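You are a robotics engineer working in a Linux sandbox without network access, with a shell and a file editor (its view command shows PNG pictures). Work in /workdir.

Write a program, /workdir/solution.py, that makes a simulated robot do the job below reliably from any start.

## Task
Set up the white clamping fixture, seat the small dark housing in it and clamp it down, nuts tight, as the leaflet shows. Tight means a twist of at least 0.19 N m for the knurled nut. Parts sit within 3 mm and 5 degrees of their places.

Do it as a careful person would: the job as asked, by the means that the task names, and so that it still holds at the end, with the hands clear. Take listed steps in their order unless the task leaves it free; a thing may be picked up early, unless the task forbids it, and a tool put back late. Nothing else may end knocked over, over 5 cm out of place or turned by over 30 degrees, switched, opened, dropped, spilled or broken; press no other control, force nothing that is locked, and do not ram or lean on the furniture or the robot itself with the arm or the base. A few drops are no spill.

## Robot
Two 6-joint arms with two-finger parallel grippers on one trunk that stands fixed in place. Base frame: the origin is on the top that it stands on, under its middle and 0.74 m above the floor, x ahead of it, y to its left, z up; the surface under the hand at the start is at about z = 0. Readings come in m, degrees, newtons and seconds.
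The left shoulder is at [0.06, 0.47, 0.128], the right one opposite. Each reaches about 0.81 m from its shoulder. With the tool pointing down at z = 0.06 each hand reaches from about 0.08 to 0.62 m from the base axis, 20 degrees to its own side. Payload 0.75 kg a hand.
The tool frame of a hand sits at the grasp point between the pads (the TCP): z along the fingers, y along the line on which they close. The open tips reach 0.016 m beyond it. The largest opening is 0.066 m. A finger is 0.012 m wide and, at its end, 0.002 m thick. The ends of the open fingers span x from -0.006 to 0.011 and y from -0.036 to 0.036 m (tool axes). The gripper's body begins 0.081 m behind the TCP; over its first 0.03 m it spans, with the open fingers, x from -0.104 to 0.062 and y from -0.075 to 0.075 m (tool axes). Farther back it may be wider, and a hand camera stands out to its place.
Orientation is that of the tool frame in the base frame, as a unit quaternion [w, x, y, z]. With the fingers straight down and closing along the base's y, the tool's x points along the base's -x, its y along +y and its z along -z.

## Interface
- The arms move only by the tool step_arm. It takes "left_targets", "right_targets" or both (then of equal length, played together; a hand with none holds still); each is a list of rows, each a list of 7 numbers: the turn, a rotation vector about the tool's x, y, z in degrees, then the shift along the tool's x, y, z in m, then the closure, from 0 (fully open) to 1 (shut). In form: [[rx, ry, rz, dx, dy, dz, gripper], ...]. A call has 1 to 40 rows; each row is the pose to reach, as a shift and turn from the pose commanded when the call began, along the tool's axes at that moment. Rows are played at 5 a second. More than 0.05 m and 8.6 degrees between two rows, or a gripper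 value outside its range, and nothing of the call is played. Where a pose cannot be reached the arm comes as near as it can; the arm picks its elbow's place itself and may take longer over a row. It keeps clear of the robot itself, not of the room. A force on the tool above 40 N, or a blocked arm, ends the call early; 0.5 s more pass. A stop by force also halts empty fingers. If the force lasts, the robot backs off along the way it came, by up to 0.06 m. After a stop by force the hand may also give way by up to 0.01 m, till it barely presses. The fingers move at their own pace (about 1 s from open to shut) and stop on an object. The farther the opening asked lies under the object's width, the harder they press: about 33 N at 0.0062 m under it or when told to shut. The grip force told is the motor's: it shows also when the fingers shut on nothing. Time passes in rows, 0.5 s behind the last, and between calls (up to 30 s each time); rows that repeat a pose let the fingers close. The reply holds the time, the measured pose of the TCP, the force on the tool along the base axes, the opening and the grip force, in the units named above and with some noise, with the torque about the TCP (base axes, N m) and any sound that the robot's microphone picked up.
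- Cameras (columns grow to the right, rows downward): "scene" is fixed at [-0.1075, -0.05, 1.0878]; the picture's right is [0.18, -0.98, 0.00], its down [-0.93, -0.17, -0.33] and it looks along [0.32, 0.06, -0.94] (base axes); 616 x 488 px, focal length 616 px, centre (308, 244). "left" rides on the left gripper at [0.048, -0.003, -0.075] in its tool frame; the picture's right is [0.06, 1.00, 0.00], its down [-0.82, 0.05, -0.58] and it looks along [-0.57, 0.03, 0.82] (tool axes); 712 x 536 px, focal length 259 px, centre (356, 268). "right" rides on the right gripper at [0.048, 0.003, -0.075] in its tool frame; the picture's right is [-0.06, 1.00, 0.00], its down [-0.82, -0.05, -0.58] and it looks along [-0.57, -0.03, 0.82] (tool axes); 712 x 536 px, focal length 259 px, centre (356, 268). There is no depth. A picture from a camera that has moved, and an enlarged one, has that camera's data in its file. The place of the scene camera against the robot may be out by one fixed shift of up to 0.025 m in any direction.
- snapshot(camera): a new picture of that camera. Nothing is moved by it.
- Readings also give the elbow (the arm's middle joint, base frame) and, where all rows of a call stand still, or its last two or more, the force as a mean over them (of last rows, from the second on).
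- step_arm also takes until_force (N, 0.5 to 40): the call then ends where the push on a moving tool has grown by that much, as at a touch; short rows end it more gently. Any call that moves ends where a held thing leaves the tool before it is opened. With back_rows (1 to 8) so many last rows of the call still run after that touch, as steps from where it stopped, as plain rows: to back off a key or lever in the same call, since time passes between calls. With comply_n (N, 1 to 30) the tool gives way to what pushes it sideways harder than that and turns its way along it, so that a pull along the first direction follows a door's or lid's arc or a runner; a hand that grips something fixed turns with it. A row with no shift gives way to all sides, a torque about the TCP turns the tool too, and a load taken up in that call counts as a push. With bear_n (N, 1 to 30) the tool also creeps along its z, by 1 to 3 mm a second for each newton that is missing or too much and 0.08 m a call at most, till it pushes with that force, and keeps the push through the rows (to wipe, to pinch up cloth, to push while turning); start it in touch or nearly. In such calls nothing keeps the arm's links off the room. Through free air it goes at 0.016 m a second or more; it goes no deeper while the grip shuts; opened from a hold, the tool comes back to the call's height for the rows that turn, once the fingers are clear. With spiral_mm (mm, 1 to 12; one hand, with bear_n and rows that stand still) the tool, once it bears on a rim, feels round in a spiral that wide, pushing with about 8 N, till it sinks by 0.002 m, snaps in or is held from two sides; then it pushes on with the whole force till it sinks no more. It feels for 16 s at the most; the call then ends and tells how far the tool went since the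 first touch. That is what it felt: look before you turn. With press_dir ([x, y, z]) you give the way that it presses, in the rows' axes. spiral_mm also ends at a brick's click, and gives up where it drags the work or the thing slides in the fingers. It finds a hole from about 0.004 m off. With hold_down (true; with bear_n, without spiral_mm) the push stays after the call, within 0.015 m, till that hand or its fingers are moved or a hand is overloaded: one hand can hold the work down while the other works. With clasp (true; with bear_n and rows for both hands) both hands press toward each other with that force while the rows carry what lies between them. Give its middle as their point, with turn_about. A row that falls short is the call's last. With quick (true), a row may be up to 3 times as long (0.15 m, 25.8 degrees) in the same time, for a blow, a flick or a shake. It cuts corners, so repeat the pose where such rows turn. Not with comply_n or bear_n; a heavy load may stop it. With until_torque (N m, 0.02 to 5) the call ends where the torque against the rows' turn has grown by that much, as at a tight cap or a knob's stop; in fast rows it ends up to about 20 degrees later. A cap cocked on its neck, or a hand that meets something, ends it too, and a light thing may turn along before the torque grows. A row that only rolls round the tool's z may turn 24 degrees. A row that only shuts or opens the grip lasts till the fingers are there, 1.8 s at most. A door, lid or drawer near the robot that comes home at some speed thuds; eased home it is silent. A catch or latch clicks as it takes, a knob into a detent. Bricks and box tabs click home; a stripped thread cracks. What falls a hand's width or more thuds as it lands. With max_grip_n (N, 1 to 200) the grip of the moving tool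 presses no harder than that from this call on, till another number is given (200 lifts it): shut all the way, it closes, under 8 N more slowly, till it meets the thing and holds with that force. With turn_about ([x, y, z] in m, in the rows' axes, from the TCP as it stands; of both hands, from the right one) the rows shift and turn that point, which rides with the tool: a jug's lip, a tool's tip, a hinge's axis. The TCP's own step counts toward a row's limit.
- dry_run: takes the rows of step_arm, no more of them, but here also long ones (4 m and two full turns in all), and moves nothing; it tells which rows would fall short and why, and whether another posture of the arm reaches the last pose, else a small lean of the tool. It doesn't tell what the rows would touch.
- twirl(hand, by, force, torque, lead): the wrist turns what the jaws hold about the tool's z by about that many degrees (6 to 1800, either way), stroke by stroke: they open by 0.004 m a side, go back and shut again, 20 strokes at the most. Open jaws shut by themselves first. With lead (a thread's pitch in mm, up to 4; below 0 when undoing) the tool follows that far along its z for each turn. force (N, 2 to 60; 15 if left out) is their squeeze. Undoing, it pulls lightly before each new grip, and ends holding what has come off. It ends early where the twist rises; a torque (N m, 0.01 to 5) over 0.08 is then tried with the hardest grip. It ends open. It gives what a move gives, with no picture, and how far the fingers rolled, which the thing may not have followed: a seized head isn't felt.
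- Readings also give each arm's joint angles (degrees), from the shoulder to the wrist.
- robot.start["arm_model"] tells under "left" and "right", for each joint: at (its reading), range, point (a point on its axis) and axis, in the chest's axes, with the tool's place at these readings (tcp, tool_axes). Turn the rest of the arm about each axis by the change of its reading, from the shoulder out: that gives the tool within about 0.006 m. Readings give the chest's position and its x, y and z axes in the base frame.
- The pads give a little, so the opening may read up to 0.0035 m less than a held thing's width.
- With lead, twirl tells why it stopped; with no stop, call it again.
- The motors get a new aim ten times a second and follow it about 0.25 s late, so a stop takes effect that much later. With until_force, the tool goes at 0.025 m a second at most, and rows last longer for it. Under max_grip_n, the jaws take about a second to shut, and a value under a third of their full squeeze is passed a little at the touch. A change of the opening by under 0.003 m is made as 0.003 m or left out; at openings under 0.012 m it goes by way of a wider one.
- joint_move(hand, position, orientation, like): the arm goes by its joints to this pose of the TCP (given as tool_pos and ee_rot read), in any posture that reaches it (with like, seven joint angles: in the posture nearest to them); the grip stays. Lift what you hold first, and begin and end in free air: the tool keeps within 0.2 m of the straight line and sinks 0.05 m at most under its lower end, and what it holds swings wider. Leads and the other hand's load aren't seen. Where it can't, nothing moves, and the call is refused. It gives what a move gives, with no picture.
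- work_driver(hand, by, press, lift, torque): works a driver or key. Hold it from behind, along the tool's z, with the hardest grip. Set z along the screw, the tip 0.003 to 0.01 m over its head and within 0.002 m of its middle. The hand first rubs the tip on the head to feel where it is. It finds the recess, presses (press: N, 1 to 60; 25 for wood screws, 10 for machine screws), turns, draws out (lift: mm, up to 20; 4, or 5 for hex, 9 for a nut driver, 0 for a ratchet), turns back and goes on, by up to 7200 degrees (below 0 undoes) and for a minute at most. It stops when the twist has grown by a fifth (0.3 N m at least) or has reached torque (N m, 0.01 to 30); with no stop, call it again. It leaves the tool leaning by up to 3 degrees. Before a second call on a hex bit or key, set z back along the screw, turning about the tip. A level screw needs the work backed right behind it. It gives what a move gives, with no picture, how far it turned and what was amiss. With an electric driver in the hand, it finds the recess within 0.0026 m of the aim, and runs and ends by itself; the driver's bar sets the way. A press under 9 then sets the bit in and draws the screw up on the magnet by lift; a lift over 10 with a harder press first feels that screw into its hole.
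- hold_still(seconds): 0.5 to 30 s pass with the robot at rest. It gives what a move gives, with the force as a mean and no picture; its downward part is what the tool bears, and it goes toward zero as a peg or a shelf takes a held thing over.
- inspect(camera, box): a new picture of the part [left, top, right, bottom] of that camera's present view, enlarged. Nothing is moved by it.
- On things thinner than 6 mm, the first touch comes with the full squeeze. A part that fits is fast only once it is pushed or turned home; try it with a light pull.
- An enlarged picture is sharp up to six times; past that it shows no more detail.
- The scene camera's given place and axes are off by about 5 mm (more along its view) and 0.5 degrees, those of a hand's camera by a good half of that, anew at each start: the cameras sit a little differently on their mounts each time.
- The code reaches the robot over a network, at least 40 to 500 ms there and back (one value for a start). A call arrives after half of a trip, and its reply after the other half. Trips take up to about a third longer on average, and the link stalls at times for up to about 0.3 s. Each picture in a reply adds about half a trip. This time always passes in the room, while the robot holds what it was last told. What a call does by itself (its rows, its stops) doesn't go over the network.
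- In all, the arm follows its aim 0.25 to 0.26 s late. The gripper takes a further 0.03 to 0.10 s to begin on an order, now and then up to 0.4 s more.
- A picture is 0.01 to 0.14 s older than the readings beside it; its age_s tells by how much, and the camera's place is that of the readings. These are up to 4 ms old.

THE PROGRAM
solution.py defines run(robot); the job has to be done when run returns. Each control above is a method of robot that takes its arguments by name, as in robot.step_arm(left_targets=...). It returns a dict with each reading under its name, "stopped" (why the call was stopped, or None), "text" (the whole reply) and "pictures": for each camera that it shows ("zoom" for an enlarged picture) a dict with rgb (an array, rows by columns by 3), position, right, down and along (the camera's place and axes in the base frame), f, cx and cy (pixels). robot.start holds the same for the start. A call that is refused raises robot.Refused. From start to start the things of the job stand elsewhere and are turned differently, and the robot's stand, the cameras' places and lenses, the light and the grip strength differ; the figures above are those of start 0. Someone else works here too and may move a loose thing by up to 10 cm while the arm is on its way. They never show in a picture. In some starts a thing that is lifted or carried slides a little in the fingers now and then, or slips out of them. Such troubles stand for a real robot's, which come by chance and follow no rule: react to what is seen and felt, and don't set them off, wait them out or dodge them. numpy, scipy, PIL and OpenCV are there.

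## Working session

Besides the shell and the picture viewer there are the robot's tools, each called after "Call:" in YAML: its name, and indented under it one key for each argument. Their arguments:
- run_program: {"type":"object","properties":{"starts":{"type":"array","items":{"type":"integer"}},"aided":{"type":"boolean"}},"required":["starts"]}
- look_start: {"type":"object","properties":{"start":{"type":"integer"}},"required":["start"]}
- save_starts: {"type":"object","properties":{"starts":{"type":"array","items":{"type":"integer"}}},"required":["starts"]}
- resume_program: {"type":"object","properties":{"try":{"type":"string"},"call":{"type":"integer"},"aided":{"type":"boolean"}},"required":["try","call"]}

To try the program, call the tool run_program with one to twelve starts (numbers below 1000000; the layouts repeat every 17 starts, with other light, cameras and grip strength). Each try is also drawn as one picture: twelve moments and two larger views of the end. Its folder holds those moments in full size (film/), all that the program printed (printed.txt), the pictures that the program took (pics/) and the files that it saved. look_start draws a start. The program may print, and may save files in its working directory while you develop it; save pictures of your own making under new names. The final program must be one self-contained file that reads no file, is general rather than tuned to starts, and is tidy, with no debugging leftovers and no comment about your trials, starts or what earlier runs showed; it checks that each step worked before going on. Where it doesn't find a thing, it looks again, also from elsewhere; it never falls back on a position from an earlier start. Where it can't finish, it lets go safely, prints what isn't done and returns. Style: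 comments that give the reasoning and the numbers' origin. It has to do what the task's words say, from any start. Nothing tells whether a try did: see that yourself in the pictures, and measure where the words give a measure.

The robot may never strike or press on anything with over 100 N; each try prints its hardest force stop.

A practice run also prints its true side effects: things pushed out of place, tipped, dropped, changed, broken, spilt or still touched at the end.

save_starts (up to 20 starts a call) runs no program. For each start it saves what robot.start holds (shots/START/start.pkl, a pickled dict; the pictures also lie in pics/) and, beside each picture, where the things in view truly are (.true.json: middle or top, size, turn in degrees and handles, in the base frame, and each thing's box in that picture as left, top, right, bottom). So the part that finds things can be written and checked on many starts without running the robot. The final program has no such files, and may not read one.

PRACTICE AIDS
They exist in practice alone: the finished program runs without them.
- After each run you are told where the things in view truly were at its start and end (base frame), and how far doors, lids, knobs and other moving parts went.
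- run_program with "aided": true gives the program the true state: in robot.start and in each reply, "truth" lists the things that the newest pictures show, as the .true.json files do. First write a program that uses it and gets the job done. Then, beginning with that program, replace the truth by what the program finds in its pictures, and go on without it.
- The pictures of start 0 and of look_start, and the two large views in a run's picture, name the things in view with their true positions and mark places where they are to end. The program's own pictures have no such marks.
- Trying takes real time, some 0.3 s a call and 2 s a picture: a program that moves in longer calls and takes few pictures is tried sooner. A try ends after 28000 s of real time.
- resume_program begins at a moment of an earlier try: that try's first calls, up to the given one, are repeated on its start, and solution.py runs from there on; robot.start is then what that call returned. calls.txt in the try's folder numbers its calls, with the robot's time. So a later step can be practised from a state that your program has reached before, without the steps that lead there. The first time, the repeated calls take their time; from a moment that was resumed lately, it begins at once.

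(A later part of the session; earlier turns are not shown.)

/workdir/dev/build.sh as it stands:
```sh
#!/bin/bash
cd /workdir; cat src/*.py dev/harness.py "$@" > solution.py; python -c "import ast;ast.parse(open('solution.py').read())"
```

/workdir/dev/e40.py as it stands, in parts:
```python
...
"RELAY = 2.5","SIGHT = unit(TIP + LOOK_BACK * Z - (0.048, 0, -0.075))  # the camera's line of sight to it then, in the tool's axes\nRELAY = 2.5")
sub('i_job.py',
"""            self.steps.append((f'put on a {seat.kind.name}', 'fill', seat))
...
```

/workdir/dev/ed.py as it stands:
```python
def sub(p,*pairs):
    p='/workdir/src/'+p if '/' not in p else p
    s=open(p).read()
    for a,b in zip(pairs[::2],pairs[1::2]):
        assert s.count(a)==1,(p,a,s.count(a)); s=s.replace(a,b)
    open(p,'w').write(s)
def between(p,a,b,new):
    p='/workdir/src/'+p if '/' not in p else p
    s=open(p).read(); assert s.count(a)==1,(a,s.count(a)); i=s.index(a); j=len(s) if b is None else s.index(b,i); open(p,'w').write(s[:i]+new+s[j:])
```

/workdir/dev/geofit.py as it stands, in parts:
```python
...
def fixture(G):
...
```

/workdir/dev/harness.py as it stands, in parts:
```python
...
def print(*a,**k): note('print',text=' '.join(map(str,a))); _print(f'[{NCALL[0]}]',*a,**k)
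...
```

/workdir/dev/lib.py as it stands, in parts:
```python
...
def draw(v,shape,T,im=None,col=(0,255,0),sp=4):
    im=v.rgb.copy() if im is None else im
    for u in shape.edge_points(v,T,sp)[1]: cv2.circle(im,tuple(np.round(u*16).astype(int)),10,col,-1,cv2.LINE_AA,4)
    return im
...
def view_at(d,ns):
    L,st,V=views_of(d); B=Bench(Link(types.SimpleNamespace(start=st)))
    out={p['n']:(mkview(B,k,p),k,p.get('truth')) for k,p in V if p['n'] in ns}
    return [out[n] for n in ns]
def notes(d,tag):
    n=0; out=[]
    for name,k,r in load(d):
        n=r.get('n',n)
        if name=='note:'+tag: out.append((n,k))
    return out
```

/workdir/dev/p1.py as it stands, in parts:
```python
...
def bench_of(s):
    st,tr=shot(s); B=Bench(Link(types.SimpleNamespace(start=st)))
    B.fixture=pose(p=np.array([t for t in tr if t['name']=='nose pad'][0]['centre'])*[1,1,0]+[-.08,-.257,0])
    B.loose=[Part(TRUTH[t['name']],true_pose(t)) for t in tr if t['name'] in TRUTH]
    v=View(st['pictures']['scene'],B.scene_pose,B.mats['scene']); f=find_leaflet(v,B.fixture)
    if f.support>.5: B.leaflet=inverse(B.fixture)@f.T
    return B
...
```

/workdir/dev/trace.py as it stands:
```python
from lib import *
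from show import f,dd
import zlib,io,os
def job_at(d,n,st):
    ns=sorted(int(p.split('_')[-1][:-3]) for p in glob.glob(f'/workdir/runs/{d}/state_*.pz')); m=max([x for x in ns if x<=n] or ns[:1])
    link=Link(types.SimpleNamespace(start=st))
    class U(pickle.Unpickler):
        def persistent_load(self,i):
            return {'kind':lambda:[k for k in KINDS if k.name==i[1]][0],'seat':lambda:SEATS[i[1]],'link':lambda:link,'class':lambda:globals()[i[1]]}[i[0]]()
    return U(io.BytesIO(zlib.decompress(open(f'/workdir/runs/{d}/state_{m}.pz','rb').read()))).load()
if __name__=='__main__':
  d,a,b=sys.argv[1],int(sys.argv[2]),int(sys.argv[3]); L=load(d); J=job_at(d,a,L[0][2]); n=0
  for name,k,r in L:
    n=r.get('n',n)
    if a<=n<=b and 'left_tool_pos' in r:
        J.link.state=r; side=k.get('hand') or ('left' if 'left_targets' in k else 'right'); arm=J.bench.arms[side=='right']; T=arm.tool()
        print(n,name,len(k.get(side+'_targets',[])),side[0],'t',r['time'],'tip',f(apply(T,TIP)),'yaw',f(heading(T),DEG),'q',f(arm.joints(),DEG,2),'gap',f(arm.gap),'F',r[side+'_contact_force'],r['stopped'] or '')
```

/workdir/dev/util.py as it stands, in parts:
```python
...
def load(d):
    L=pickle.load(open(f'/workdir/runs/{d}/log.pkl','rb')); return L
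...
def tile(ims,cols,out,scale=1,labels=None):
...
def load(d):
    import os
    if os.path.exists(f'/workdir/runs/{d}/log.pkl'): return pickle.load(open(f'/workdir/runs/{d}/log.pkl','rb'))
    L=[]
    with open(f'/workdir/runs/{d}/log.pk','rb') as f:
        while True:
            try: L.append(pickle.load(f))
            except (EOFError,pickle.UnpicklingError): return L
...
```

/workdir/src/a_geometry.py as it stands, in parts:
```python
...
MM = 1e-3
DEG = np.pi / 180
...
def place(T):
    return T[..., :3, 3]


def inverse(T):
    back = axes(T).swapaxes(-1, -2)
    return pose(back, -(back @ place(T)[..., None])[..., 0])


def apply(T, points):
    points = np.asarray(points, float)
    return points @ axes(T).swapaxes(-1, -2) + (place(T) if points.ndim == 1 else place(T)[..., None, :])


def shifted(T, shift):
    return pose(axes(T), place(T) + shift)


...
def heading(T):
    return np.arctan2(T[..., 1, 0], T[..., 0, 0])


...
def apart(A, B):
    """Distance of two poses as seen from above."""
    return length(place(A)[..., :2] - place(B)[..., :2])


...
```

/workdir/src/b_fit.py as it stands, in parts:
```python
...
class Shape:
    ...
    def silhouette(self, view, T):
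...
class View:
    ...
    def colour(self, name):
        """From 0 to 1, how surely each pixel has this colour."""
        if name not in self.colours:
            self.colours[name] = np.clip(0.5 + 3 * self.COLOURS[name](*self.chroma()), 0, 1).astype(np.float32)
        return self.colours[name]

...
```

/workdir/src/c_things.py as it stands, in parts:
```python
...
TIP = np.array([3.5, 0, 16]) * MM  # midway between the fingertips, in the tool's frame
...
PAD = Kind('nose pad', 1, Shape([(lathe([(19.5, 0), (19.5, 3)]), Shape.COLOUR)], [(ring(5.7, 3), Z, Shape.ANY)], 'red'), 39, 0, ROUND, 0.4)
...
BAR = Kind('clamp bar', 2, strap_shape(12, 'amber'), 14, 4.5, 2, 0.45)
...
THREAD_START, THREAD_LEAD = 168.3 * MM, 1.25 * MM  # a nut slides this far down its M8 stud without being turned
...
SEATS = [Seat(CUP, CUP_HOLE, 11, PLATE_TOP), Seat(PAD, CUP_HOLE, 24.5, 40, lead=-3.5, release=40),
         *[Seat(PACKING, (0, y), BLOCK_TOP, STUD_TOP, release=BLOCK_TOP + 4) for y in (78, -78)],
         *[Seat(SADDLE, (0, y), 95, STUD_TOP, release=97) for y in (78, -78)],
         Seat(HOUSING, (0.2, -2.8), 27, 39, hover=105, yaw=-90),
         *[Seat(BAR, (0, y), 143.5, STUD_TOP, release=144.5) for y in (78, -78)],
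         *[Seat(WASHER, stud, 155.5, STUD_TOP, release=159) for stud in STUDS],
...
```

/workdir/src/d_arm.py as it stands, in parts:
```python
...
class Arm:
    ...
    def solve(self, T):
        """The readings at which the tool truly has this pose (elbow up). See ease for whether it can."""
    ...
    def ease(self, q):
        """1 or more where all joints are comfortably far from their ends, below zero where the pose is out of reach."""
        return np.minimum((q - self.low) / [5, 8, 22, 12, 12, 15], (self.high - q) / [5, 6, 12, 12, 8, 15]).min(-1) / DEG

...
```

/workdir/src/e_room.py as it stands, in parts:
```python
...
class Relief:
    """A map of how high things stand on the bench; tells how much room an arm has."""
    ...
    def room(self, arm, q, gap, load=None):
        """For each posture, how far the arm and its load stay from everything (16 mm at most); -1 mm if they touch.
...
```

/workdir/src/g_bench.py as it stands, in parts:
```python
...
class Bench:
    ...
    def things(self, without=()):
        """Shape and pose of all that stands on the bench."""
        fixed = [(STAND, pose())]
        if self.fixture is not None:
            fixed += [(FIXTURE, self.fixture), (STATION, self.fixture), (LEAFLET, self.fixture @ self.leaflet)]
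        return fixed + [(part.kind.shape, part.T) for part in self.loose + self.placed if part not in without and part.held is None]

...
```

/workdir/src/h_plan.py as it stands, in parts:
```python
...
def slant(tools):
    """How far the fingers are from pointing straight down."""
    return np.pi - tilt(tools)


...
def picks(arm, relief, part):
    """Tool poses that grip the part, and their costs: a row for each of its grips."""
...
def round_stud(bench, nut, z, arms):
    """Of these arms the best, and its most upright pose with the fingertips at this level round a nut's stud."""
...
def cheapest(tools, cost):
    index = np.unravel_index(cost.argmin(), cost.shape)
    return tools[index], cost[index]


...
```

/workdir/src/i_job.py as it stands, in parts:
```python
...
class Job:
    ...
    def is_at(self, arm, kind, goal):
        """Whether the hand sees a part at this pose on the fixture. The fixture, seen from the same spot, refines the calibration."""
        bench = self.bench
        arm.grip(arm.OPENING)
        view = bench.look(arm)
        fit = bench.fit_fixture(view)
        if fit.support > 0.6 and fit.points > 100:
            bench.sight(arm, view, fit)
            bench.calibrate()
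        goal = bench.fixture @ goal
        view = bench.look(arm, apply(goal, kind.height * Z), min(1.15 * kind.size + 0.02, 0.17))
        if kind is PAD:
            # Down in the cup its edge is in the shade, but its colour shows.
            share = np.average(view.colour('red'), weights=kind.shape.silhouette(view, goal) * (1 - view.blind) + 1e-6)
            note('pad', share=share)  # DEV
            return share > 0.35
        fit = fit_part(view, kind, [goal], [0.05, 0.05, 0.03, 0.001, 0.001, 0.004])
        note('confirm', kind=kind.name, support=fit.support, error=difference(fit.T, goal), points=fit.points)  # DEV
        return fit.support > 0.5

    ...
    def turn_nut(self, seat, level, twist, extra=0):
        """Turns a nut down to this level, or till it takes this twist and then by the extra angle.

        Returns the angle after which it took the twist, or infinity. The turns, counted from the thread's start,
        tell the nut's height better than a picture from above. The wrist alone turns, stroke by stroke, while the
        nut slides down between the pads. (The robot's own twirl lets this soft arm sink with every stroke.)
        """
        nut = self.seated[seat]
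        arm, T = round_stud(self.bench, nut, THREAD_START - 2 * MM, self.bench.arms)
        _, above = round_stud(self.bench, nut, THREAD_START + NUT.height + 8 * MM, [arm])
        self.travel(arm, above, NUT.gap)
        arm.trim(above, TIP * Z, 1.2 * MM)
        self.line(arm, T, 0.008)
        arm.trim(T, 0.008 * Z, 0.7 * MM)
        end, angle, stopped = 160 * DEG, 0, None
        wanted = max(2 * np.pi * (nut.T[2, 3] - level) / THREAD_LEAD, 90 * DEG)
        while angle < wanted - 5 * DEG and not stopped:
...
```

```bash
cd /workdir/dev; python - <<'EOF'
from ed import *
sub('i_job.py',"round_stud(self.bench, nut, THREAD_START - 2 * MM, self.bench.arms)","round_stud(self.bench, nut, THREAD_START, self.bench.arms)")
EOF
cat > t40.py <<'EOF'
from p1 import *
B=bench_of(1); part=[p for p in B.loose if p.kind is BAR and p.T[0,3]<.05][0]; print(place(part.T),heading(part.T)/DEG)
for p in B.loose:
    if apart(p.T,part.T)<.15: print(p.kind.name,place(p.T))
arm=B.arms[1]; R=Relief(B.things(without=[part])); T0=part.T
for d,cal in (((0,0,0),0),((0,-.004,0),0),((-.004,0,0),0),((0,0,0),2),((0,0,0),-2),((0,0,0),4)):
    part.T=shifted(T0,d); arm.calibration[0]=cal*DEG
    tools,cost=picks(arm,R,part); T,c=cheapest(tools,cost); q=arm.solve(T)
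    print(d,cal,np.isfinite(cost).sum(),round(c,1),'slant',round(slant(T)/DEG),'q',q/DEG,'ease',arm.ease(q).round(2),'room',R.room(arm,q[None],BAR.gap),apply(inverse(part.T)@T,TIP)/MM)
EOF
python t40.py; python show.py 020_start1 0 10000 print pick| tail -12 | cut -c1-200
```

```text
[-0.002 -0.338  0.   ] 7.0
clamp bar [-0.002 -0.338  0.   ]
(0, 0, 0) 0 26 8.8 slant 36 q [  75.127   -2.194  146.49    22.123   67.682 -120.556] ease 0.07 room [0.016] [23.748  0.896 10.418]
(0, -0.004, 0) 0 18 9.8 slant 36 q [  75.176   -2.051  146.72    22.21    67.326 -120.68 ] ease 0.06 room [0.016] [23.748  4.163  9.163]
(-0.004, 0, 0) 0 22 12.3 slant 45 q [  72.458    5.304  143.053   24.163   73.128 -120.909] ease 0.61 room [0.016] [23.924  1.413 11.852]
(0, 0, 0) 2 36 7.6 slant 36 q [  73.127   -2.194  146.49    22.123   67.682 -120.556] ease 0.47 room [0.016] [23.748  0.896 10.418]
(0, 0, 0) -2 16 9.9 slant 42 q [  71.817    2.028  145.564   25.542   69.777 -127.179] ease 0.74 room [0.016] [23.924  4.346  9.639]
(0, 0, 0) 4 60 7.1 slant 36 q [  71.127   -2.194  146.49    22.123   67.682 -120.556] ease 0.87 room [0.016] [23.748  0.896 10.418]
286 pick vee saddle moved (2.1,-18.8,-7.1)(4.0,14.7,-2.3) at (227,209,0) slant 9
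302 pick vee saddle moved (-0.4,0.6,179.8)(-0.7,-1.0,0.8) at (189,131,1) slant 13
324 pick clamp bar moved (0.8,2.5,0.1)(-1.0,-0.1,0.8) at (372,-192,1) slant 7
338 pick housing moved (0.3,0.3,0.4)(-0.9,-1.1,-1.9) at (256,-326,8) slant 7
361 pick clamp bar moved (0.4,-0.2,0.5)(0.3,0.1,0.3) at (449,-389,0) slant 1
381 print Trying again: no way to bring a clamp bar to its place.
407 pick clamp bar moved (-21.7,1.1,-6.7)(-11.4,-19.2,-5.9) at (-4,-340,0) slant 33
407 print Trying again: the right hand can not get at the clamp bar.
409 print Trying again: no way to bring a clamp bar to its place.
435 pick clamp bar moved (-21.3,-1.4,-5.8)(-7.5,-11.6,-3.9) at (-4,-340,0) slant 33
435 print Trying again: the right hand can not get at the clamp bar.
437 print Giving up: no way to bring a clamp bar to its place. Not done: put on a clamp bar; put on a thick washer (4 times); put on a knurled nut (4 times); run a nut down (4 times); tighten a nut (4
```

```bash
cd /workdir/dev; cat > t41.py <<'EOF'
from trace import *
ims=[]
for d in ('020_start0','020_start1','020_start13','020_start3','020_start5','020_start6'):
    n=[n for n,k in notes(d,'confirm') if k['kind']=='nose pad'][0]
    (v,k,tr),=view_at(d,[n]); L=load(d); J=job_at(d,n+30,L[0][2]); goal=J.bench.fixture@SEATS[1].T
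    m=PAD.shape.silhouette(v,goal)*(1-v.blind)
    print(d,n,np.average(v.colour('red'),weights=m+1e-6).round(2),m.sum()); ims.append(draw(v,PAD.shape,goal))
tile(ims,3,'/workdir/tmp/a.png',.5)
EOF
python t41.py; ./build.sh
```

```text
020_start0 127 0.8 84024
020_start1 120 0.69 83030
020_start13 118 0.75 82744
020_start3 110 0.77 82251
020_start5 116 0.43 77879
020_start6 105 0.83 83704
```

View /workdir/tmp/a.png

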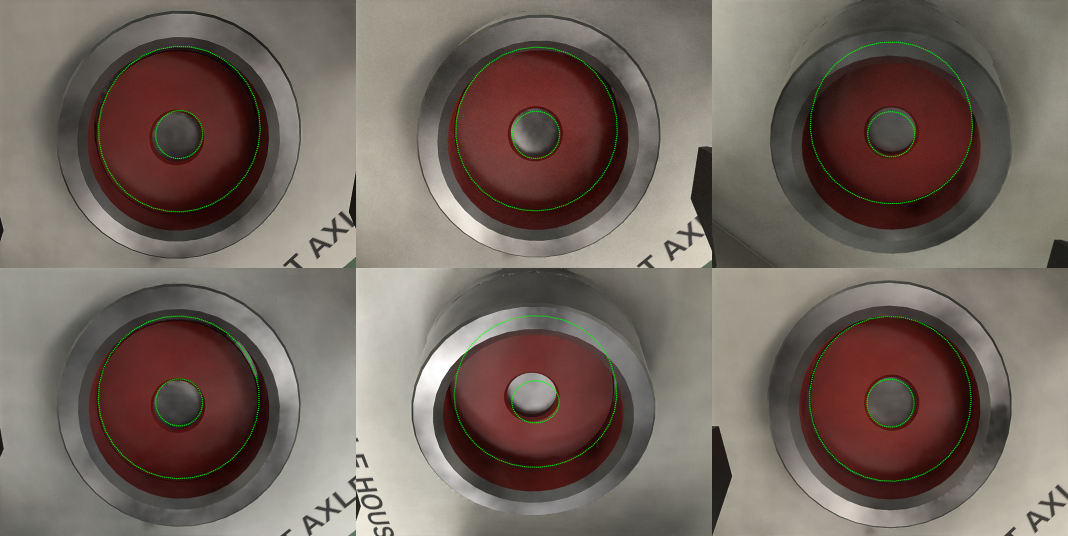

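```bash
cd /workdir/dev; sed -i 's/return share > 0.35/return share > 0.2/' ../src/i_job.py; ./build.sh
```

```text
(no output)
```

Call:
run_program:
  starts: [0,2,4,7,8,10,11,13]
  aided: true

```text
start 0: the program ran to its end; ended at 359 s after 169 calls; force stops 0; side effects: fx shim1 is still touched; picture: runs/021_start0/film.png
truly, at the start (base frame, m): locating cup middle [0.271, 0.327, 0.015], turned 95.0 degrees; nose pad middle [0.4, 0.095, 0.024], turned -90.0 degrees; small axle housing middle [0.309, -0.322, 0.068], turned 0.0 degrees; brass packing piece middle [0.189, -0.07, 0.003], turned -98.0 degrees; vee saddle middle [0.077, 0.241, 0.012], turned 179.0 degrees; clamp bar middle [0.449, -0.327, 0.006], turned 39.0 degrees; brass packing piece middle [0.273, 0.108, 0.008], turned -107.0 degrees; vee saddle middle [0.184, 0.217, 0.012], turned 9.0 degrees; clamp bar middle [0.122, -0.142, 0.006], turned -57.0 degrees; thick washer middle [0.066, -0.043, 0.003], turned -148.0 degrees; thick washer middle [0.167, 0.138, 0.003], turned -97.0 degrees; thick washer middle [0.226, -0.017, 0.003], turned -70.0 degrees; thick washer middle [0.129, 0.008, 0.003], turned -179.0 degrees; knurled nut middle [0.409, -0.057, 0.01], turned 175.0 degrees; knurled nut middle [0.08, 0.026, 0.01], turned -115.0 degrees; knurled nut middle [0.176, -0.374, 0.01], turned -140.0 degrees
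truly, at the end (base frame, m): locating cup middle [0.312, -0.169, 0.026], turned -159.0 degrees; nose pad middle [0.312, -0.169, 0.026], turned 22.0 degrees; small axle housing middle [0.309, -0.322, 0.068], turned 0.0 degrees; brass packing piece middle [0.32, -0.083, 0.092], turned -90.0 degrees; vee saddle middle [0.077, 0.241, 0.012], turned 179.0 degrees; clamp bar middle [0.449, -0.327, 0.006], turned 39.0 degrees; brass packing piece middle [0.27, -0.516, 0.28], turned -12.0 degrees; vee saddle middle [0.184, 0.217, 0.012], turned 9.0 degrees; clamp bar middle [0.122, -0.142, 0.006], turned -57.0 degrees; thick washer middle [0.066, -0.043, 0.003], turned -148.0 degrees; thick washer middle [0.167, 0.138, 0.003], turned -97.0 degrees; thick washer middle [0.226, -0.017, 0.003], turned -70.0 degrees; thick washer middle [0.129, 0.008, 0.003], turned -179.0 degrees; knurled nut middle [0.409, -0.057, 0.01], turned 175.0 degrees; knurled nut middle [0.08, 0.026, 0.01], turned -115.0 degrees; knurled nut middle [0.176, -0.374, 0.01], turned -140.0 degrees
[162] Trying again: no place to put the packing piece down.
[163] Trying again: no place to put the packing piece down.
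[164] Trying again: no place to put the packing piece down.
[165] Trying again: no place to put the packing piece down.
[166] Giving up: no place to put the packing piece down. Not done: put on a packing piece; put on a vee saddle (2 times); make room round the housing; put on a housing; put on a clamp bar (2 times); put on a thick washer (4 times); put on a knurled nut (4 times); tighten the nuts; take the hands away.
[167] Trying again: no place to put the packing piece down.
[168] The hands are not clear: no place to put the packing piece down.

start 2: the program ran to its end; ended at 274 s after 127 calls; force stops 0; side effects: fx shim0 is still touched; picture: runs/021_start2/film.png
truly, at the start (base frame, m): locating cup middle [0.206, -0.048, 0.015], turned -134.0 degrees; nose pad middle [0.45, 0.095, 0.024], turned -90.0 degrees; small axle housing middle [0.359, -0.322, 0.068], turned 0.0 degrees; brass packing piece middle [0.374, 0.005, 0.007], turned -80.0 degrees; vee saddle middle [0.1, 0.056, 0.012], turned -26.0 degrees; clamp bar middle [0.171, -0.312, 0.006], turned -151.0 degrees; brass packing piece middle [0.372, 0.083, 0.01], turned -91.0 degrees; vee saddle middle [0.346, 0.195, 0.012], turned 172.0 degrees; clamp bar middle [0.246, -0.437, 0.006], turned -25.0 degrees; thick washer middle [0.486, 0.168, 0.003], turned 76.0 degrees; thick washer middle [0.086, -0.017, 0.003], turned -130.0 degrees; thick washer middle [0.231, -0.288, 0.003], turned -65.0 degrees; thick washer middle [0.154, 0.13, 0.003], turned 19.0 degrees; knurled nut middle [0.229, 0.201, 0.01], turned -18.0 degrees; knurled nut middle [0.257, -0.119, 0.01], turned 177.0 degrees; knurled nut middle [0.272, 0.124, 0.01], turned -98.0 degrees
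truly, at the end (base frame, m): locating cup middle [0.362, -0.17, 0.026], turned -43.0 degrees; nose pad middle [0.362, -0.169, 0.026], turned -68.0 degrees; small axle housing middle [0.359, -0.322, 0.068], turned 0.0 degrees; brass packing piece middle [0.294, -0.52, 0.274], turned -20.0 degrees; vee saddle middle [0.1, 0.056, 0.012], turned -26.0 degrees; clamp bar middle [0.171, -0.312, 0.006], turned -151.0 degrees; brass packing piece middle [0.372, 0.083, 0.01], turned -91.0 degrees; vee saddle middle [0.346, 0.195, 0.012], turned 172.0 degrees; clamp bar middle [0.246, -0.437, 0.006], turned -25.0 degrees; thick washer middle [0.486, 0.168, 0.003], turned 76.0 degrees; thick washer middle [0.086, -0.017, 0.003], turned -130.0 degrees; thick washer middle [0.231, -0.288, 0.003], turned -65.0 degrees; thick washer middle [0.154, 0.13, 0.003], turned 19.0 degrees; knurled nut middle [0.229, 0.201, 0.01], turned -18.0 degrees; knurled nut middle [0.257, -0.119, 0.01], turned 177.0 degrees; knurled nut middle [0.272, 0.124, 0.01], turned -98.0 degrees
[120] Trying again: no place to put the packing piece down.
[121] Trying again: no place to put the packing piece down.
[122] Trying again: no place to put the packing piece down.
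[123] Trying again: no place to put the packing piece down.
[124] Giving up: no place to put the packing piece down. Not done: put on a packing piece (2 times); put on a vee saddle (2 times); make room round the housing; put on a housing; put on a clamp bar (2 times); put on a thick washer (4 times); put on a knurled nut (4 times); tighten the nuts; take the hands away.
[125] Trying again: no place to put the packing piece down.
[126] The hands are not clear: no place to put the packing piece down.

start 4: the program ran to its end; ended at 434 s after 220 calls; force stops 0; side effects: none; picture: runs/021_start4/film.png
truly, at the start (base frame, m): locating cup middle [0.243, -0.055, 0.015], turned 127.0 degrees; nose pad middle [0.45, 0.145, 0.024], turned -90.0 degrees; small axle housing middle [0.359, -0.272, 0.068], turned 0.0 degrees; brass packing piece middle [0.352, 0.095, 0.011], turned -89.0 degrees; vee saddle middle [0.476, -0.153, 0.012], turned 160.0 degrees; clamp bar middle [0.203, -0.198, 0.006], turned 162.0 degrees; brass packing piece middle [0.302, 0.142, 0.008], turned -99.0 degrees; vee saddle middle [0.402, 0.23, 0.012], turned 31.0 degrees; clamp bar middle [0.261, -0.158, 0.006], turned 18.0 degrees; thick washer middle [0.273, 0.031, 0.003], turned 60.0 degrees; thick washer middle [0.402, 0.049, 0.003], turned 29.0 degrees; thick washer middle [0.173, 0.193, 0.003], turned -146.0 degrees; thick washer middle [0.167, 0.011, 0.003], turned -165.0 degrees; knurled nut middle [0.48, -0.004, 0.01], turned -71.0 degrees; knurled nut middle [0.09, 0.079, 0.01], turned 124.0 degrees; knurled nut middle [0.296, 0.197, 0.01], turned -37.0 degrees
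truly, at the end (base frame, m): locating cup middle [0.362, -0.119, 0.026], turned -142.0 degrees; nose pad middle [0.362, -0.12, 0.026], turned 66.0 degrees; small axle housing middle [0.359, -0.272, 0.068], turned 0.0 degrees; brass packing piece middle [0.37, -0.033, 0.092], turned -89.0 degrees; vee saddle middle [0.476, -0.153, 0.012], turned 160.0 degrees; clamp bar middle [0.203, -0.198, 0.006], turned 162.0 degrees; brass packing piece middle [0.252, 0.15, 0.003], turned -96.0 degrees; vee saddle middle [0.402, 0.23, 0.012], turned 31.0 degrees; clamp bar middle [0.261, -0.158, 0.006], turned 18.0 degrees; thick washer middle [0.273, 0.031, 0.003], turned 60.0 degrees; thick washer middle [0.402, 0.049, 0.003], turned 29.0 degrees; thick washer middle [0.173, 0.193, 0.003], turned -146.0 degrees; thick washer middle [0.167, 0.011, 0.003], turned -165.0 degrees; knurled nut middle [0.48, -0.004, 0.01], turned -71.0 degrees; knurled nut middle [0.09, 0.079, 0.01], turned 124.0 degrees; knurled nut middle [0.296, 0.197, 0.01], turned -37.0 degrees
[145] Trying again: the packing piece is not where it was seen.
[164] Trying again: the fingers shut to 0 mm on the packing piece.
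[176] Trying again: the fingers shut to 0 mm on the packing piece.
[182] Trying again: the packing piece is not where it was seen.
[217] Giving up: the packing piece is not where it was seen. Not done: put on a packing piece; put on a vee saddle (2 times); make room round the housing; put on a housing; put on a clamp bar (2 times); put on a thick washer (4 times); put on a knurled nut (4 times); tighten the nuts; take the hands away.

start 7: the program ran to its end; ended at 1916 s after 916 calls; force stops 0; side effects: none; picture: runs/021_start7/film.png
truly, at the start (base frame, m): locating cup middle [0.482, 0.022, 0.015], turned -147.0 degrees; nose pad middle [0.45, 0.195, 0.024], turned -90.0 degrees; small axle housing middle [0.359, -0.222, 0.068], turned 0.0 degrees; brass packing piece middle [0.372, 0.144, 0.01], turned -85.0 degrees; vee saddle middle [0.195, 0.128, 0.012], turned -164.0 degrees; clamp bar middle [0.197, -0.354, 0.006], turned 88.0 degrees; brass packing piece middle [0.277, 0.207, 0.003], turned -69.0 degrees; vee saddle middle [0.229, 0.329, 0.012], turned -142.0 degrees; clamp bar middle [0.179, -0.249, 0.006], turned -81.0 degrees; thick washer middle [0.416, 0.271, 0.003], turned -176.0 degrees; thick washer middle [0.285, 0.095, 0.003], turned -128.0 degrees; thick washer middle [0.239, -0.055, 0.003], turned -90.0 degrees; thick washer middle [0.135, 0.215, 0.003], turned -30.0 degrees; knurled nut middle [0.48, -0.072, 0.01], turned -136.0 degrees; knurled nut middle [0.498, -0.218, 0.01], turned 105.0 degrees; knurled nut middle [0.177, -0.16, 0.01], turned 43.0 degrees
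truly, at the end (base frame, m): locating cup middle [0.362, -0.069, 0.026], turned -161.0 degrees; small axle housing middle [0.37, -0.063, 0.087], turned -90.0 degrees; brass packing piece middle [0.37, 0.017, 0.092], turned -90.0 degrees; vee saddle middle [0.37, 0.017, 0.107], turned 90.0 degrees; clamp bar middle [0.37, -0.139, 0.15], turned 89.0 degrees; brass packing piece middle [0.37, -0.139, 0.092], turned -90.0 degrees; vee saddle middle [0.37, -0.139, 0.107], turned 90.0 degrees; clamp bar middle [0.37, 0.017, 0.15], turned -91.0 degrees; thick washer middle [0.399, 0.016, 0.158], turned -11.0 degrees; thick washer middle [0.341, 0.017, 0.158], turned -143.0 degrees; thick washer middle [0.399, -0.14, 0.159], turned -130.0 degrees; thick washer middle [0.341, -0.139, 0.158], turned -131.0 degrees; knurled nut middle [0.399, -0.139, 0.171], turned -89.0 degrees; knurled nut middle [0.341, -0.139, 0.17], turned 34.0 degrees; knurled nut middle [0.341, 0.017, 0.17], turned -31.0 degrees; knurled nut middle [0.399, 0.017, 0.17], turned 106.0 degrees
[756] Trying again: the right hand can not get at the knurled nut.
[758] Trying again: no way to bring a knurled nut to its place.
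[863] Trying again: the left arm stopped: stopped in row 4 (left hand): the held thing left the tool; the commanded pose is now the measured one.

start 8: the program ran to its end; ended at 380 s after 167 calls; force stops 0; side effects: fx shim1 is still touched; picture: runs/021_start8/film.png
truly, at the start (base frame, m): locating cup middle [0.478, -0.053, 0.015], turned -18.0 degrees; nose pad middle [0.45, 0.095, 0.024], turned -90.0 degrees; small axle housing middle [0.359, -0.322, 0.068], turned 0.0 degrees; brass packing piece middle [0.227, 0.014, 0.003], turned -83.0 degrees; vee saddle middle [0.389, 0.166, 0.012], turned 81.0 degrees; clamp bar middle [0.22, -0.309, 0.006], turned -168.0 degrees; brass packing piece middle [0.35, 0.002, 0.007], turned -95.0 degrees; vee saddle middle [0.289, 0.35, 0.012], turned 179.0 degrees; clamp bar middle [0.136, -0.168, 0.006], turned 141.0 degrees; thick washer middle [0.259, -0.143, 0.003], turned -168.0 degrees; thick washer middle [0.275, 0.083, 0.003], turned -81.0 degrees; thick washer middle [0.503, -0.146, 0.003], turned -97.0 degrees; thick washer middle [0.29, 0.235, 0.003], turned 41.0 degrees; knurled nut middle [0.267, 0.17, 0.01], turned 127.0 degrees; knurled nut middle [0.481, -0.233, 0.01], turned -43.0 degrees; knurled nut middle [0.208, -0.122, 0.01], turned 149.0 degrees
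truly, at the end (base frame, m): locating cup middle [0.362, -0.169, 0.026], turned -48.0 degrees; nose pad middle [0.362, -0.169, 0.026], turned 46.0 degrees; small axle housing middle [0.359, -0.322, 0.068], turned 0.0 degrees; brass packing piece middle [0.37, -0.083, 0.092], turned -90.0 degrees; vee saddle middle [0.389, 0.166, 0.012], turned 81.0 degrees; clamp bar middle [0.22, -0.309, 0.006], turned -168.0 degrees; brass packing piece middle [0.275, -0.524, 0.269], turned -97.0 degrees; vee saddle middle [0.289, 0.35, 0.012], turned 179.0 degrees; clamp bar middle [0.136, -0.168, 0.006], turned 141.0 degrees; thick washer middle [0.259, -0.143, 0.003], turned -168.0 degrees; thick washer middle [0.275, 0.083, 0.003], turned -81.0 degrees; thick washer middle [0.503, -0.146, 0.003], turned -97.0 degrees; thick washer middle [0.29, 0.235, 0.003], turned 41.0 degrees; knurled nut middle [0.267, 0.17, 0.01], turned 127.0 degrees; knurled nut middle [0.481, -0.233, 0.01], turned -43.0 degrees; knurled nut middle [0.208, -0.122, 0.01], turned 149.0 degrees
[160] Trying again: no place to put the packing piece down.
[161] Trying again: no place to put the packing piece down.
[162] Trying again: no place to put the packing piece down.
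[163] Trying again: no place to put the packing piece down.
[164] Giving up: no place to put the packing piece down. Not done: put on a packing piece; put on a vee saddle (2 times); make room round the housing; put on a housing; put on a clamp bar (2 times); put on a thick washer (4 times); put on a knurled nut (4 times); tighten the nuts; take the hands away.
[165] Trying again: no place to put the packing piece down.
[166] The hands are not clear: no place to put the packing piece down.

start 10: the program ran to its end; ended at 1643 s after 759 calls; force stops 0; side effects: none; picture: runs/021_start10/film.png
truly, at the start (base frame, m): locating cup middle [0.063, -0.165, 0.015], turned -72.0 degrees; nose pad middle [0.45, -0.005, 0.024], turned -90.0 degrees; small axle housing middle [0.359, -0.422, 0.068], turned 0.0 degrees; brass packing piece middle [0.248, -0.055, 0.003], turned -72.0 degrees; vee saddle middle [0.209, -0.159, 0.012], turned -2.0 degrees; clamp bar middle [0.226, -0.527, 0.006], turned -135.0 degrees; brass packing piece middle [0.298, 0.012, 0.003], turned -82.0 degrees; vee saddle middle [0.468, -0.16, 0.012], turned 12.0 degrees; clamp bar middle [0.474, -0.309, 0.006], turned 49.0 degrees; thick washer middle [0.379, 0.067, 0.003], turned 87.0 degrees; thick washer middle [0.218, 0.046, 0.003], turned -20.0 degrees; thick washer middle [0.334, 0.098, 0.003], turned 127.0 degrees; thick washer middle [0.164, -0.282, 0.003], turned 20.0 degrees; knurled nut middle [0.139, 0.055, 0.01], turned 52.0 degrees; knurled nut middle [0.162, -0.107, 0.01], turned 11.0 degrees; knurled nut middle [0.243, -0.242, 0.01], turned -51.0 degrees
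truly, at the end (base frame, m): locating cup middle [0.362, -0.269, 0.026], turned 31.0 degrees; nose pad middle [0.362, -0.269, 0.025], turned -160.0 degrees; small axle housing middle [0.37, -0.263, 0.087], turned -90.0 degrees; brass packing piece middle [0.37, -0.339, 0.092], turned -90.0 degrees; vee saddle middle [0.37, -0.339, 0.107], turned -90.0 degrees; clamp bar middle [0.37, -0.183, 0.15], turned -90.0 degrees; vee saddle middle [0.37, -0.184, 0.107], turned 90.0 degrees; clamp bar middle [0.37, -0.34, 0.15], turned 89.0 degrees; thick washer middle [0.399, -0.34, 0.158], turned -18.0 degrees; thick washer middle [0.341, -0.183, 0.158], turned -40.0 degrees; thick washer middle [0.341, -0.339, 0.158], turned 80.0 degrees; knurled nut middle [0.341, -0.339, 0.17], turned -120.0 degrees; knurled nut middle [0.399, -0.339, 0.17], turned -15.0 degrees; knurled nut middle [0.399, -0.183, 0.17], turned -148.0 degrees; knurled nut middle [0.341, -0.183, 0.17], turned -9.0 degrees; pinion gear middle [0.345, -0.621, 0.024], turned 180.0 degrees
[166] Trying again: the vee saddle is not where it was seen.
[366] Trying again: the thick washer has turned in the fingers.
[603] Trying again: the knurled nut does not go in.
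[716] Trying again: the right arm stopped: stopped in row 6 (right hand): the held thing left the tool; the commanded pose is now the measured one.

start 11: the program ran to its end; ended at 831 s after 407 calls; force stops 0; side effects: none; picture: runs/021_start11/film.png
truly, at the start (base frame, m): locating cup middle [0.33, 0.33, 0.015], turned 72.0 degrees; nose pad middle [0.45, 0.195, 0.024], turned -90.0 degrees; small axle housing middle [0.409, -0.304, 0.06], turned 8.0 degrees; brass packing piece middle [0.278, 0.119, 0.003], turned -99.0 degrees; vee saddle middle [0.14, 0.037, 0.012], turned 68.0 degrees; clamp bar middle [0.271, -0.344, 0.006], turned -157.0 degrees; brass packing piece middle [0.312, 0.2, 0.007], turned -61.0 degrees; vee saddle middle [0.021, 0.116, 0.012], turned 120.0 degrees; clamp bar middle [0.177, -0.14, 0.006], turned -95.0 degrees; thick washer middle [0.069, 0.048, 0.003], turned 52.0 degrees; thick washer middle [0.067, 0.266, 0.003], turned -17.0 degrees; thick washer middle [0.144, 0.087, 0.003], turned -72.0 degrees; thick washer middle [0.196, -0.085, 0.003], turned 146.0 degrees; knurled nut middle [0.236, -0.229, 0.01], turned 149.0 degrees; knurled nut middle [0.163, -0.295, 0.01], turned 171.0 degrees; knurled nut middle [0.248, 0.053, 0.01], turned 178.0 degrees
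truly, at the end (base frame, m): locating cup middle [0.362, -0.069, 0.026], turned 71.0 degrees; nose pad middle [0.362, -0.069, 0.026], turned -24.0 degrees; small axle housing middle [0.409, -0.304, 0.06], turned 8.0 degrees; brass packing piece middle [0.37, 0.017, 0.092], turned 90.0 degrees; vee saddle middle [0.262, 0.114, 0.012], turned -117.0 degrees; clamp bar middle [0.271, -0.344, 0.006], turned -157.0 degrees; brass packing piece middle [0.37, -0.139, 0.092], turned -90.0 degrees; vee saddle middle [0.257, 0.162, 0.012], turned -103.0 degrees; clamp bar middle [0.177, -0.14, 0.006], turned -95.0 degrees; thick washer middle [0.069, 0.048, 0.003], turned 52.0 degrees; thick washer middle [0.067, 0.266, 0.003], turned -17.0 degrees; thick washer middle [0.144, 0.087, 0.003], turned -72.0 degrees; thick washer middle [0.196, -0.085, 0.003], turned 146.0 degrees; knurled nut middle [0.236, -0.229, 0.01], turned 149.0 degrees; knurled nut middle [0.163, -0.295, 0.01], turned 171.0 degrees; knurled nut middle [0.248, 0.053, 0.01], turned 178.0 degrees
[89] Trying again: the fingers shut to 35 mm on the nose pad.
[94] Trying again: the nose pad is not where it was seen.
[248] Trying again: the vee saddle does not go in.
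[250] Trying again: the vee saddle slipped out of the hand (stopped in row 9 (left hand): the held thing left the tool; the commanded pose is now the measured one).
[319] Trying again: no grip of the vee saddle suits its place.
[385] Trying again: no grip of the vee saddle suits its place.
[399] Giving up: the vee saddle has turned in the fingers. Not done: put on a vee saddle (2 times); make room round the housing; put on a housing; put on a clamp bar (2 times); put on a thick washer (4 times); put on a knurled nut (4 times); tighten the nuts; take the hands away.

start 13: the program ran to its end; ended at 1154 s after 712 calls; force stops 0; side effects: none; picture: runs/021_start13/film.png
truly, at the start (base frame, m): locating cup middle [0.153, 0.169, 0.015], turned -116.0 degrees; nose pad middle [0.45, 0.295, 0.024], turned -90.0 degrees; small axle housing middle [0.367, -0.203, 0.06], turned 11.0 degrees; brass packing piece middle [0.353, 0.22, 0.011], turned -76.0 degrees; vee saddle middle [0.207, 0.432, 0.012], turned -80.0 degrees; clamp bar middle [0.193, -0.164, 0.006], turned 122.0 degrees; brass packing piece middle [0.294, 0.32, 0.003], turned -108.0 degrees; vee saddle middle [0.332, 0.405, 0.012], turned 58.0 degrees; clamp bar middle [0.221, 0.027, 0.006], turned -147.0 degrees; thick washer middle [0.238, 0.161, 0.003], turned -63.0 degrees; thick washer middle [0.067, 0.215, 0.003], turned -99.0 degrees; thick washer middle [0.07, 0.318, 0.003], turned -143.0 degrees; thick washer middle [0.235, 0.113, 0.003], turned 142.0 degrees; knurled nut middle [0.395, 0.322, 0.01], turned -87.0 degrees; knurled nut middle [0.142, 0.077, 0.01], turned -81.0 degrees; knurled nut middle [0.479, 0.098, 0.01], turned -132.0 degrees
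truly, at the end (base frame, m): locating cup middle [0.362, 0.03, 0.026], turned -59.0 degrees; nose pad middle [0.362, 0.031, 0.026], turned -120.0 degrees; small axle housing middle [0.216, -0.232, 0.06], turned -90.0 degrees; brass packing piece middle [0.371, -0.039, 0.092], turned -90.0 degrees; vee saddle middle [0.37, -0.039, 0.107], turned -90.0 degrees; clamp bar middle [0.193, -0.164, 0.006], turned 122.0 degrees; vee saddle middle [0.37, 0.116, 0.107], turned 90.0 degrees; clamp bar middle [0.221, 0.027, 0.006], turned -147.0 degrees; thick washer middle [0.238, 0.161, 0.003], turned -63.0 degrees; thick washer middle [0.067, 0.215, 0.003], turned -99.0 degrees; thick washer middle [0.07, 0.318, 0.003], turned -143.0 degrees; thick washer middle [0.235, 0.113, 0.003], turned 142.0 degrees; knurled nut middle [0.395, 0.322, 0.01], turned -87.0 degrees; knurled nut middle [0.142, 0.077, 0.01], turned -81.0 degrees; knurled nut middle [0.479, 0.098, 0.01], turned -132.0 degrees; knurled nut middle [0.144, -0.026, 0.01], turned 111.0 degrees
[166] Trying again: the vee saddle is not where it was seen.
[264] Trying again: the vee saddle does not go in.
[329] Trying again: the vee saddle does not go in.
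[423] Trying again: the housing does not go in.
[492] Trying again: the housing does not go in.
[562] Trying again: the housing does not go in.
[632] Trying again: the housing does not go in.
[702] Giving up: the housing does not go in. Not done: put on a housing; put on a clamp bar (2 times); put on a thick washer (4 times); put on a knurled nut (4 times); tighten the nuts; take the hands away.
```

```bash
cd /workdir/dev; python show.py 021_start0 135 163 | cut -c1-150; echo; python show.py 021_start2 100 121| cut -c1-150; echo; python show.py 021_start8 140 161| cut -c1-150
```

```text
135 load packing piece change (0.3,0.6,-0.2)(0.2,0.1,-0.7) sup 0.87 gap 13.3
135 plan packing piece right cost 0.4 relay 2.9 slant 4
137 load packing piece change (-0.3,0.6,0.2)(-0.3,0.0,-0.0) sup 0.86 gap 13.3
138 aim packing piece local (-0.0,-0.0,0.0)(0.0,-0.1,-0.1) sup 0.86 n 382
139 trim (0.10)(-1.04,-1.98)
140 trim (-0.35)(0.47,2.28)
141 trim (-0.33)(0.56,1.42)
143 enter packing piece short -3.3 off (-1.9,1.2,0.3)(-0.5,-0.6,76.2) F [-0.1, 1.6, -2.6]
144 load packing piece change (-0.6,1.6,0.5)(-0.0,-0.1,-0.3) sup 0.81 gap 13.3
145 seated packing piece short -1.2 off (-0.2,0.2,0.3)(0.1,-0.3,2.8) F [0.2, -0.1, -0.4]
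150 confirm packing piece sup 0.86 err (0.3,0.6,-0.0)(0.1,-0.1,0.2) n 311
150 checkpoint put on a packing piece left 17 t 303.0
152 pick packing piece moved (-19.6,-0.7,-2.1)(-1.1,-2.2,6.0) at (276,103,6) slant 7
153 trim (0.24)(-1.17,0.70)
154 trim (-0.08)(-0.16,-2.12)
155 trim (0.07)(0.35,2.15)
159 grip packing piece off (-1.6,1.1,0.1)(-2.0,-4.2,1.1) gap 5.1 F 32.6 [0.2, 0.3, 0.5]
162 load packing piece change (-67.5,6.8,14.1)(-6.5,2.6,-6.9) sup 0.59 gap 5.1
162 plan packing piece right cost inf relay 2.8 slant 92
162 print Trying again: no place to put the packing piece down.
163 print Trying again: no place to put the packing piece down.

100 aim nose pad local (-0.1,0.1,0.1)(-0.4,-0.3,-0.1) sup 0.88 n 481
101 trim (0.04)(-0.49,1.95)
102 trim (0.27)(1.01,-0.04)
103 trim (0.11)(0.43,0.58)
105 enter nose pad short -3.1 off (-0.2,0.7,-0.1)(-1.1,-0.8,15.9) F [-0.4, -0.7, -0.5]
105 seated nose pad short 0.4 off (-0.2,0.7,-0.1)(-1.1,-0.8,15.9) F [-0.4, -0.7, -0.5]
110 pad share=0.804
110 checkpoint put on a packing piece left 18 t 211.3
112 pick packing piece moved (40.5,6.5,-0.0)(-1.0,2.3,5.0) at (371,7,5) slant 9
113 trim (0.02)(0.89,-0.66)
117 grip packing piece off (-1.0,0.8,0.0)(-2.3,-1.4,-0.2) gap 5.3 F 33.1 [1.7, 4.6, 1.2]
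120 load packing piece change (49.4,-0.6,1.5)(-1.5,-1.1,-1.5) sup 0.86 gap 5.1
120 plan packing piece right cost inf relay 2.9 slant 91
120 print Trying again: no place to put the packing piece down.
121 print Trying again: no place to put the packing piece down.

140 grip packing piece off (0.2,-0.1,0.2)(-0.4,1.7,2.7) gap 5.8 F 33.3 [-0.1, -0.7, 5.0]
143 load packing piece change (7.0,-5.4,-2.5)(-0.8,3.5,-1.3) sup 0.51 gap 5.8
143 plan packing piece right cost inf relay 2.8 slant 22
145 load packing piece change (-0.1,0.5,-0.1)(0.2,0.1,0.3) sup 0.49 gap 5.8
153 pick packing piece moved (-96.9,72.1,-120.1)(-0.2,-3.6,15.3) at (263,9,15) slant 0
154 trim (-0.13)(-1.95,-0.68)
155 trim (0.05)(0.54,-0.23)
157 grip packing piece off (-0.2,0.5,0.1)(0.6,0.2,0.1) gap 5.0 F 32.6 [1.2, 1.6, 1.0]
160 load packing piece change (1.6,-4.6,-0.4)(-3.5,0.4,1.4) sup 0.75 gap 5.0
160 plan packing piece right cost inf relay 2.8 slant 88
160 print Trying again: no place to put the packing piece down.
161 print Trying again: no place to put the packing piece down.
```

```bash
cd /workdir/dev; python show.py 021_start13 215 290 load aim enter print plan| cut -c1-150; echo;  python show.py 021_start13 370 423 load aim enter print plan trim| cut -c1-150
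```

```text
216 load vee saddle change (-0.6,3.1,0.7)(0.6,-0.0,-0.5) sup 0.78 gap 13.5
216 plan vee saddle right cost 1.0 relay 3.1 slant 8
218 load vee saddle change (0.7,-2.0,-0.2)(-0.9,-0.2,2.4) sup 0.70 gap 13.5
219 aim vee saddle local (-0.1,0.0,-0.0)(-0.2,-0.6,-0.3) sup 0.90 n 397
224 enter vee saddle short 3.5 off (-1.1,0.6,-0.1)(-1.1,-2.3,77.0) F [-0.3, -1.2, 1.8]
226 load vee saddle change (-0.2,0.2,-0.1)(-0.0,0.1,0.0) sup 0.71 gap 13.5
227 aim vee saddle local (-0.1,0.1,0.0)(-1.0,-1.2,-0.2) sup 0.91 n 451
231 enter vee saddle short 3.2 off (-1.0,0.5,-0.1)(-1.3,-1.2,76.7) F [-2.9, -4.2, -0.4]
233 load vee saddle change (1.0,-3.9,-0.0)(-0.8,-0.3,0.7) sup 0.71 gap 13.5
234 aim vee saddle local (-0.0,0.1,-0.0)(-0.4,-0.4,-0.3) sup 0.93 n 449
240 enter vee saddle short 2.3 off (-1.4,0.6,0.1)(-2.2,-1.1,75.8) F [-0.3, 0.3, 7.2]
242 load vee saddle change (-0.8,-0.7,0.0)(0.4,0.2,-0.7) sup 0.78 gap 13.5
243 aim vee saddle local (0.0,0.1,0.0)(-0.7,-0.2,-0.3) sup 0.89 n 453
248 enter vee saddle short 3.3 off (-1.8,0.3,-0.1)(-1.3,-2.2,76.8) F [-2.1, -2.8, 2.9]
250 load vee saddle change (-0.2,0.5,-0.0)(0.2,0.0,-0.1) sup 0.73 gap 13.5
251 aim vee saddle local (-0.0,0.1,-0.0)(-0.4,-0.5,-0.3) sup 0.88 n 449
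255 enter vee saddle short 0.1 off (-1.2,0.3,0.0)(1.0,0.1,73.6) F [-1.3, -1.9, -0.7]
257 load vee saddle change (0.1,-0.5,-0.0)(-0.1,-0.0,0.1) sup 0.78 gap 13.5
258 aim vee saddle local (0.0,0.0,-0.0)(-0.4,-0.5,-0.1) sup 0.87 n 452
263 enter vee saddle short 1.6 off (-1.5,0.4,-0.2)(-0.6,-0.1,75.1) F [-2.2, -3.3, -0.5]
264 print Trying again: the vee saddle does not go in.
267 load vee saddle change (0.1,1.0,-0.2)(0.9,0.1,1.8) sup 0.82 gap 13.5
280 load vee saddle change (0.8,1.1,0.2)(0.2,-0.5,-0.6) sup 0.75 gap 13.5
280 plan vee saddle right cost 0.6 relay 3.0 slant 7
282 load vee saddle change (0.1,-0.4,0.0)(-0.6,-0.2,1.0) sup 0.66 gap 13.5
283 aim vee saddle local (-0.1,0.1,-0.1)(-0.3,-0.4,-0.1) sup 0.91 n 401
288 enter vee saddle short 1.8 off (-1.0,0.6,0.1)(-0.3,-0.5,75.3) F [-1.3, -3.6, 2.9]
290 load vee saddle change (-0.1,0.3,0.1)(0.1,0.0,-0.1) sup 0.70 gap 13.5

371 load housing change (5.7,1.1,0.7)(1.6,-12.9,5.4) sup 0.88 gap 7.4
371 plan housing right cost 1.5 relay 2.8 slant 20
373 load housing change (1.5,3.1,0.5)(6.5,-3.5,1.1) sup 0.79 gap 7.8
374 aim housing local (0.0,-0.0,-0.0)(-0.3,-0.4,-0.4) sup 0.93 n 121
376 load housing change (0.4,0.3,-0.1)(0.3,-0.8,-0.5) sup 0.86 gap 7.8
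376 trim (-0.21)(0.36,3.03)
377 trim (-0.10)(1.15,2.53)
378 trim (-0.11)(1.81,1.43)
380 enter housing short 2.0 off (-0.1,1.1,0.1)(-1.4,0.5,9.5) F [-0.1, -0.8, -6.1]
382 load housing change (-0.2,0.0,0.2)(0.2,0.2,0.1) sup 0.80 gap 7.6
383 aim housing local (0.0,-0.0,0.0)(-0.1,-0.2,0.0) sup 0.87 n 129
385 load housing change (0.1,0.3,-0.1)(0.5,-0.1,0.0) sup 0.80 gap 7.6
385 trim (-0.09)(0.58,-0.91)
386 trim (0.01)(-1.26,0.86)
387 trim (0.00)(-1.17,0.79)
389 enter housing short 1.7 off (-0.2,0.6,-0.1)(-1.1,-0.3,9.2) F [-2.3, -2.4, -5.9]
391 load housing change (-0.1,0.4,0.3)(1.0,0.2,0.5) sup 0.80 gap 7.6
392 aim housing local (-0.0,-0.0,-0.1)(-0.1,-0.7,-0.1) sup 0.89 n 133
394 load housing change (0.3,0.4,-0.2)(0.7,-0.5,-0.1) sup 0.79 gap 7.8
394 trim (-0.30)(-0.57,1.61)
395 trim (0.17)(0.35,-0.53)
396 trim (0.07)(-0.95,0.17)
398 enter housing short 4.3 off (0.0,0.6,-0.0)(-2.0,-0.7,11.8) F [-2.6, -4.6, -7.2]
400 load housing change (0.0,-0.3,0.2)(-0.4,-0.2,-0.0) sup 0.81 gap 7.8
401 aim housing local (-0.0,-0.1,-0.0)(-0.1,-0.6,-0.1) sup 0.93 n 133
403 load housing change (0.2,0.3,-0.1)(0.5,-0.4,-0.1) sup 0.80 gap 7.8
403 trim (-0.33)(0.37,-2.37)
404 trim (-0.03)(0.17,0.39)
405 enter housing short 4.4 off (-0.5,0.3,-0.0)(-0.7,-1.6,11.9) F [-1.9, -3.4, -6.9]
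407 load housing change (-0.2,-0.2,0.1)(-0.2,0.3,0.2) sup 0.81 gap 7.8
408 aim housing local (0.0,-0.1,-0.0)(-0.1,-0.5,-0.1) sup 0.88 n 134
410 load housing change (0.1,0.2,-0.1)(0.4,-0.2,-0.1) sup 0.83 gap 7.8
410 trim (-0.19)(3.11,0.67)
411 trim (0.17)(-0.97,0.01)
412 trim (0.06)(0.45,0.49)
414 enter housing short 3.5 off (-0.1,0.1,-0.1)(1.2,-0.0,11.0) F [-1.6, -4.0, -7.0]
416 load housing change (-0.1,-0.3,0.2)(-0.4,0.1,0.2) sup 0.80 gap 7.8
417 aim housing local (0.0,-0.0,0.0)(-0.2,-0.6,0.1) sup 0.88 n 137
419 load housing change (0.1,0.3,-0.1)(0.4,-0.1,-0.0) sup 0.80 gap 7.8
419 trim (-0.01)(1.40,2.43)
420 trim (-0.03)(-0.57,-1.03)
421 trim (-0.03)(-0.01,-0.21)
422 enter housing short 2.7 off (0.1,0.2,0.0)(0.8,2.6,10.2) F [-0.5, -0.8, -3.5]
423 print Trying again: the housing does not go in.
```

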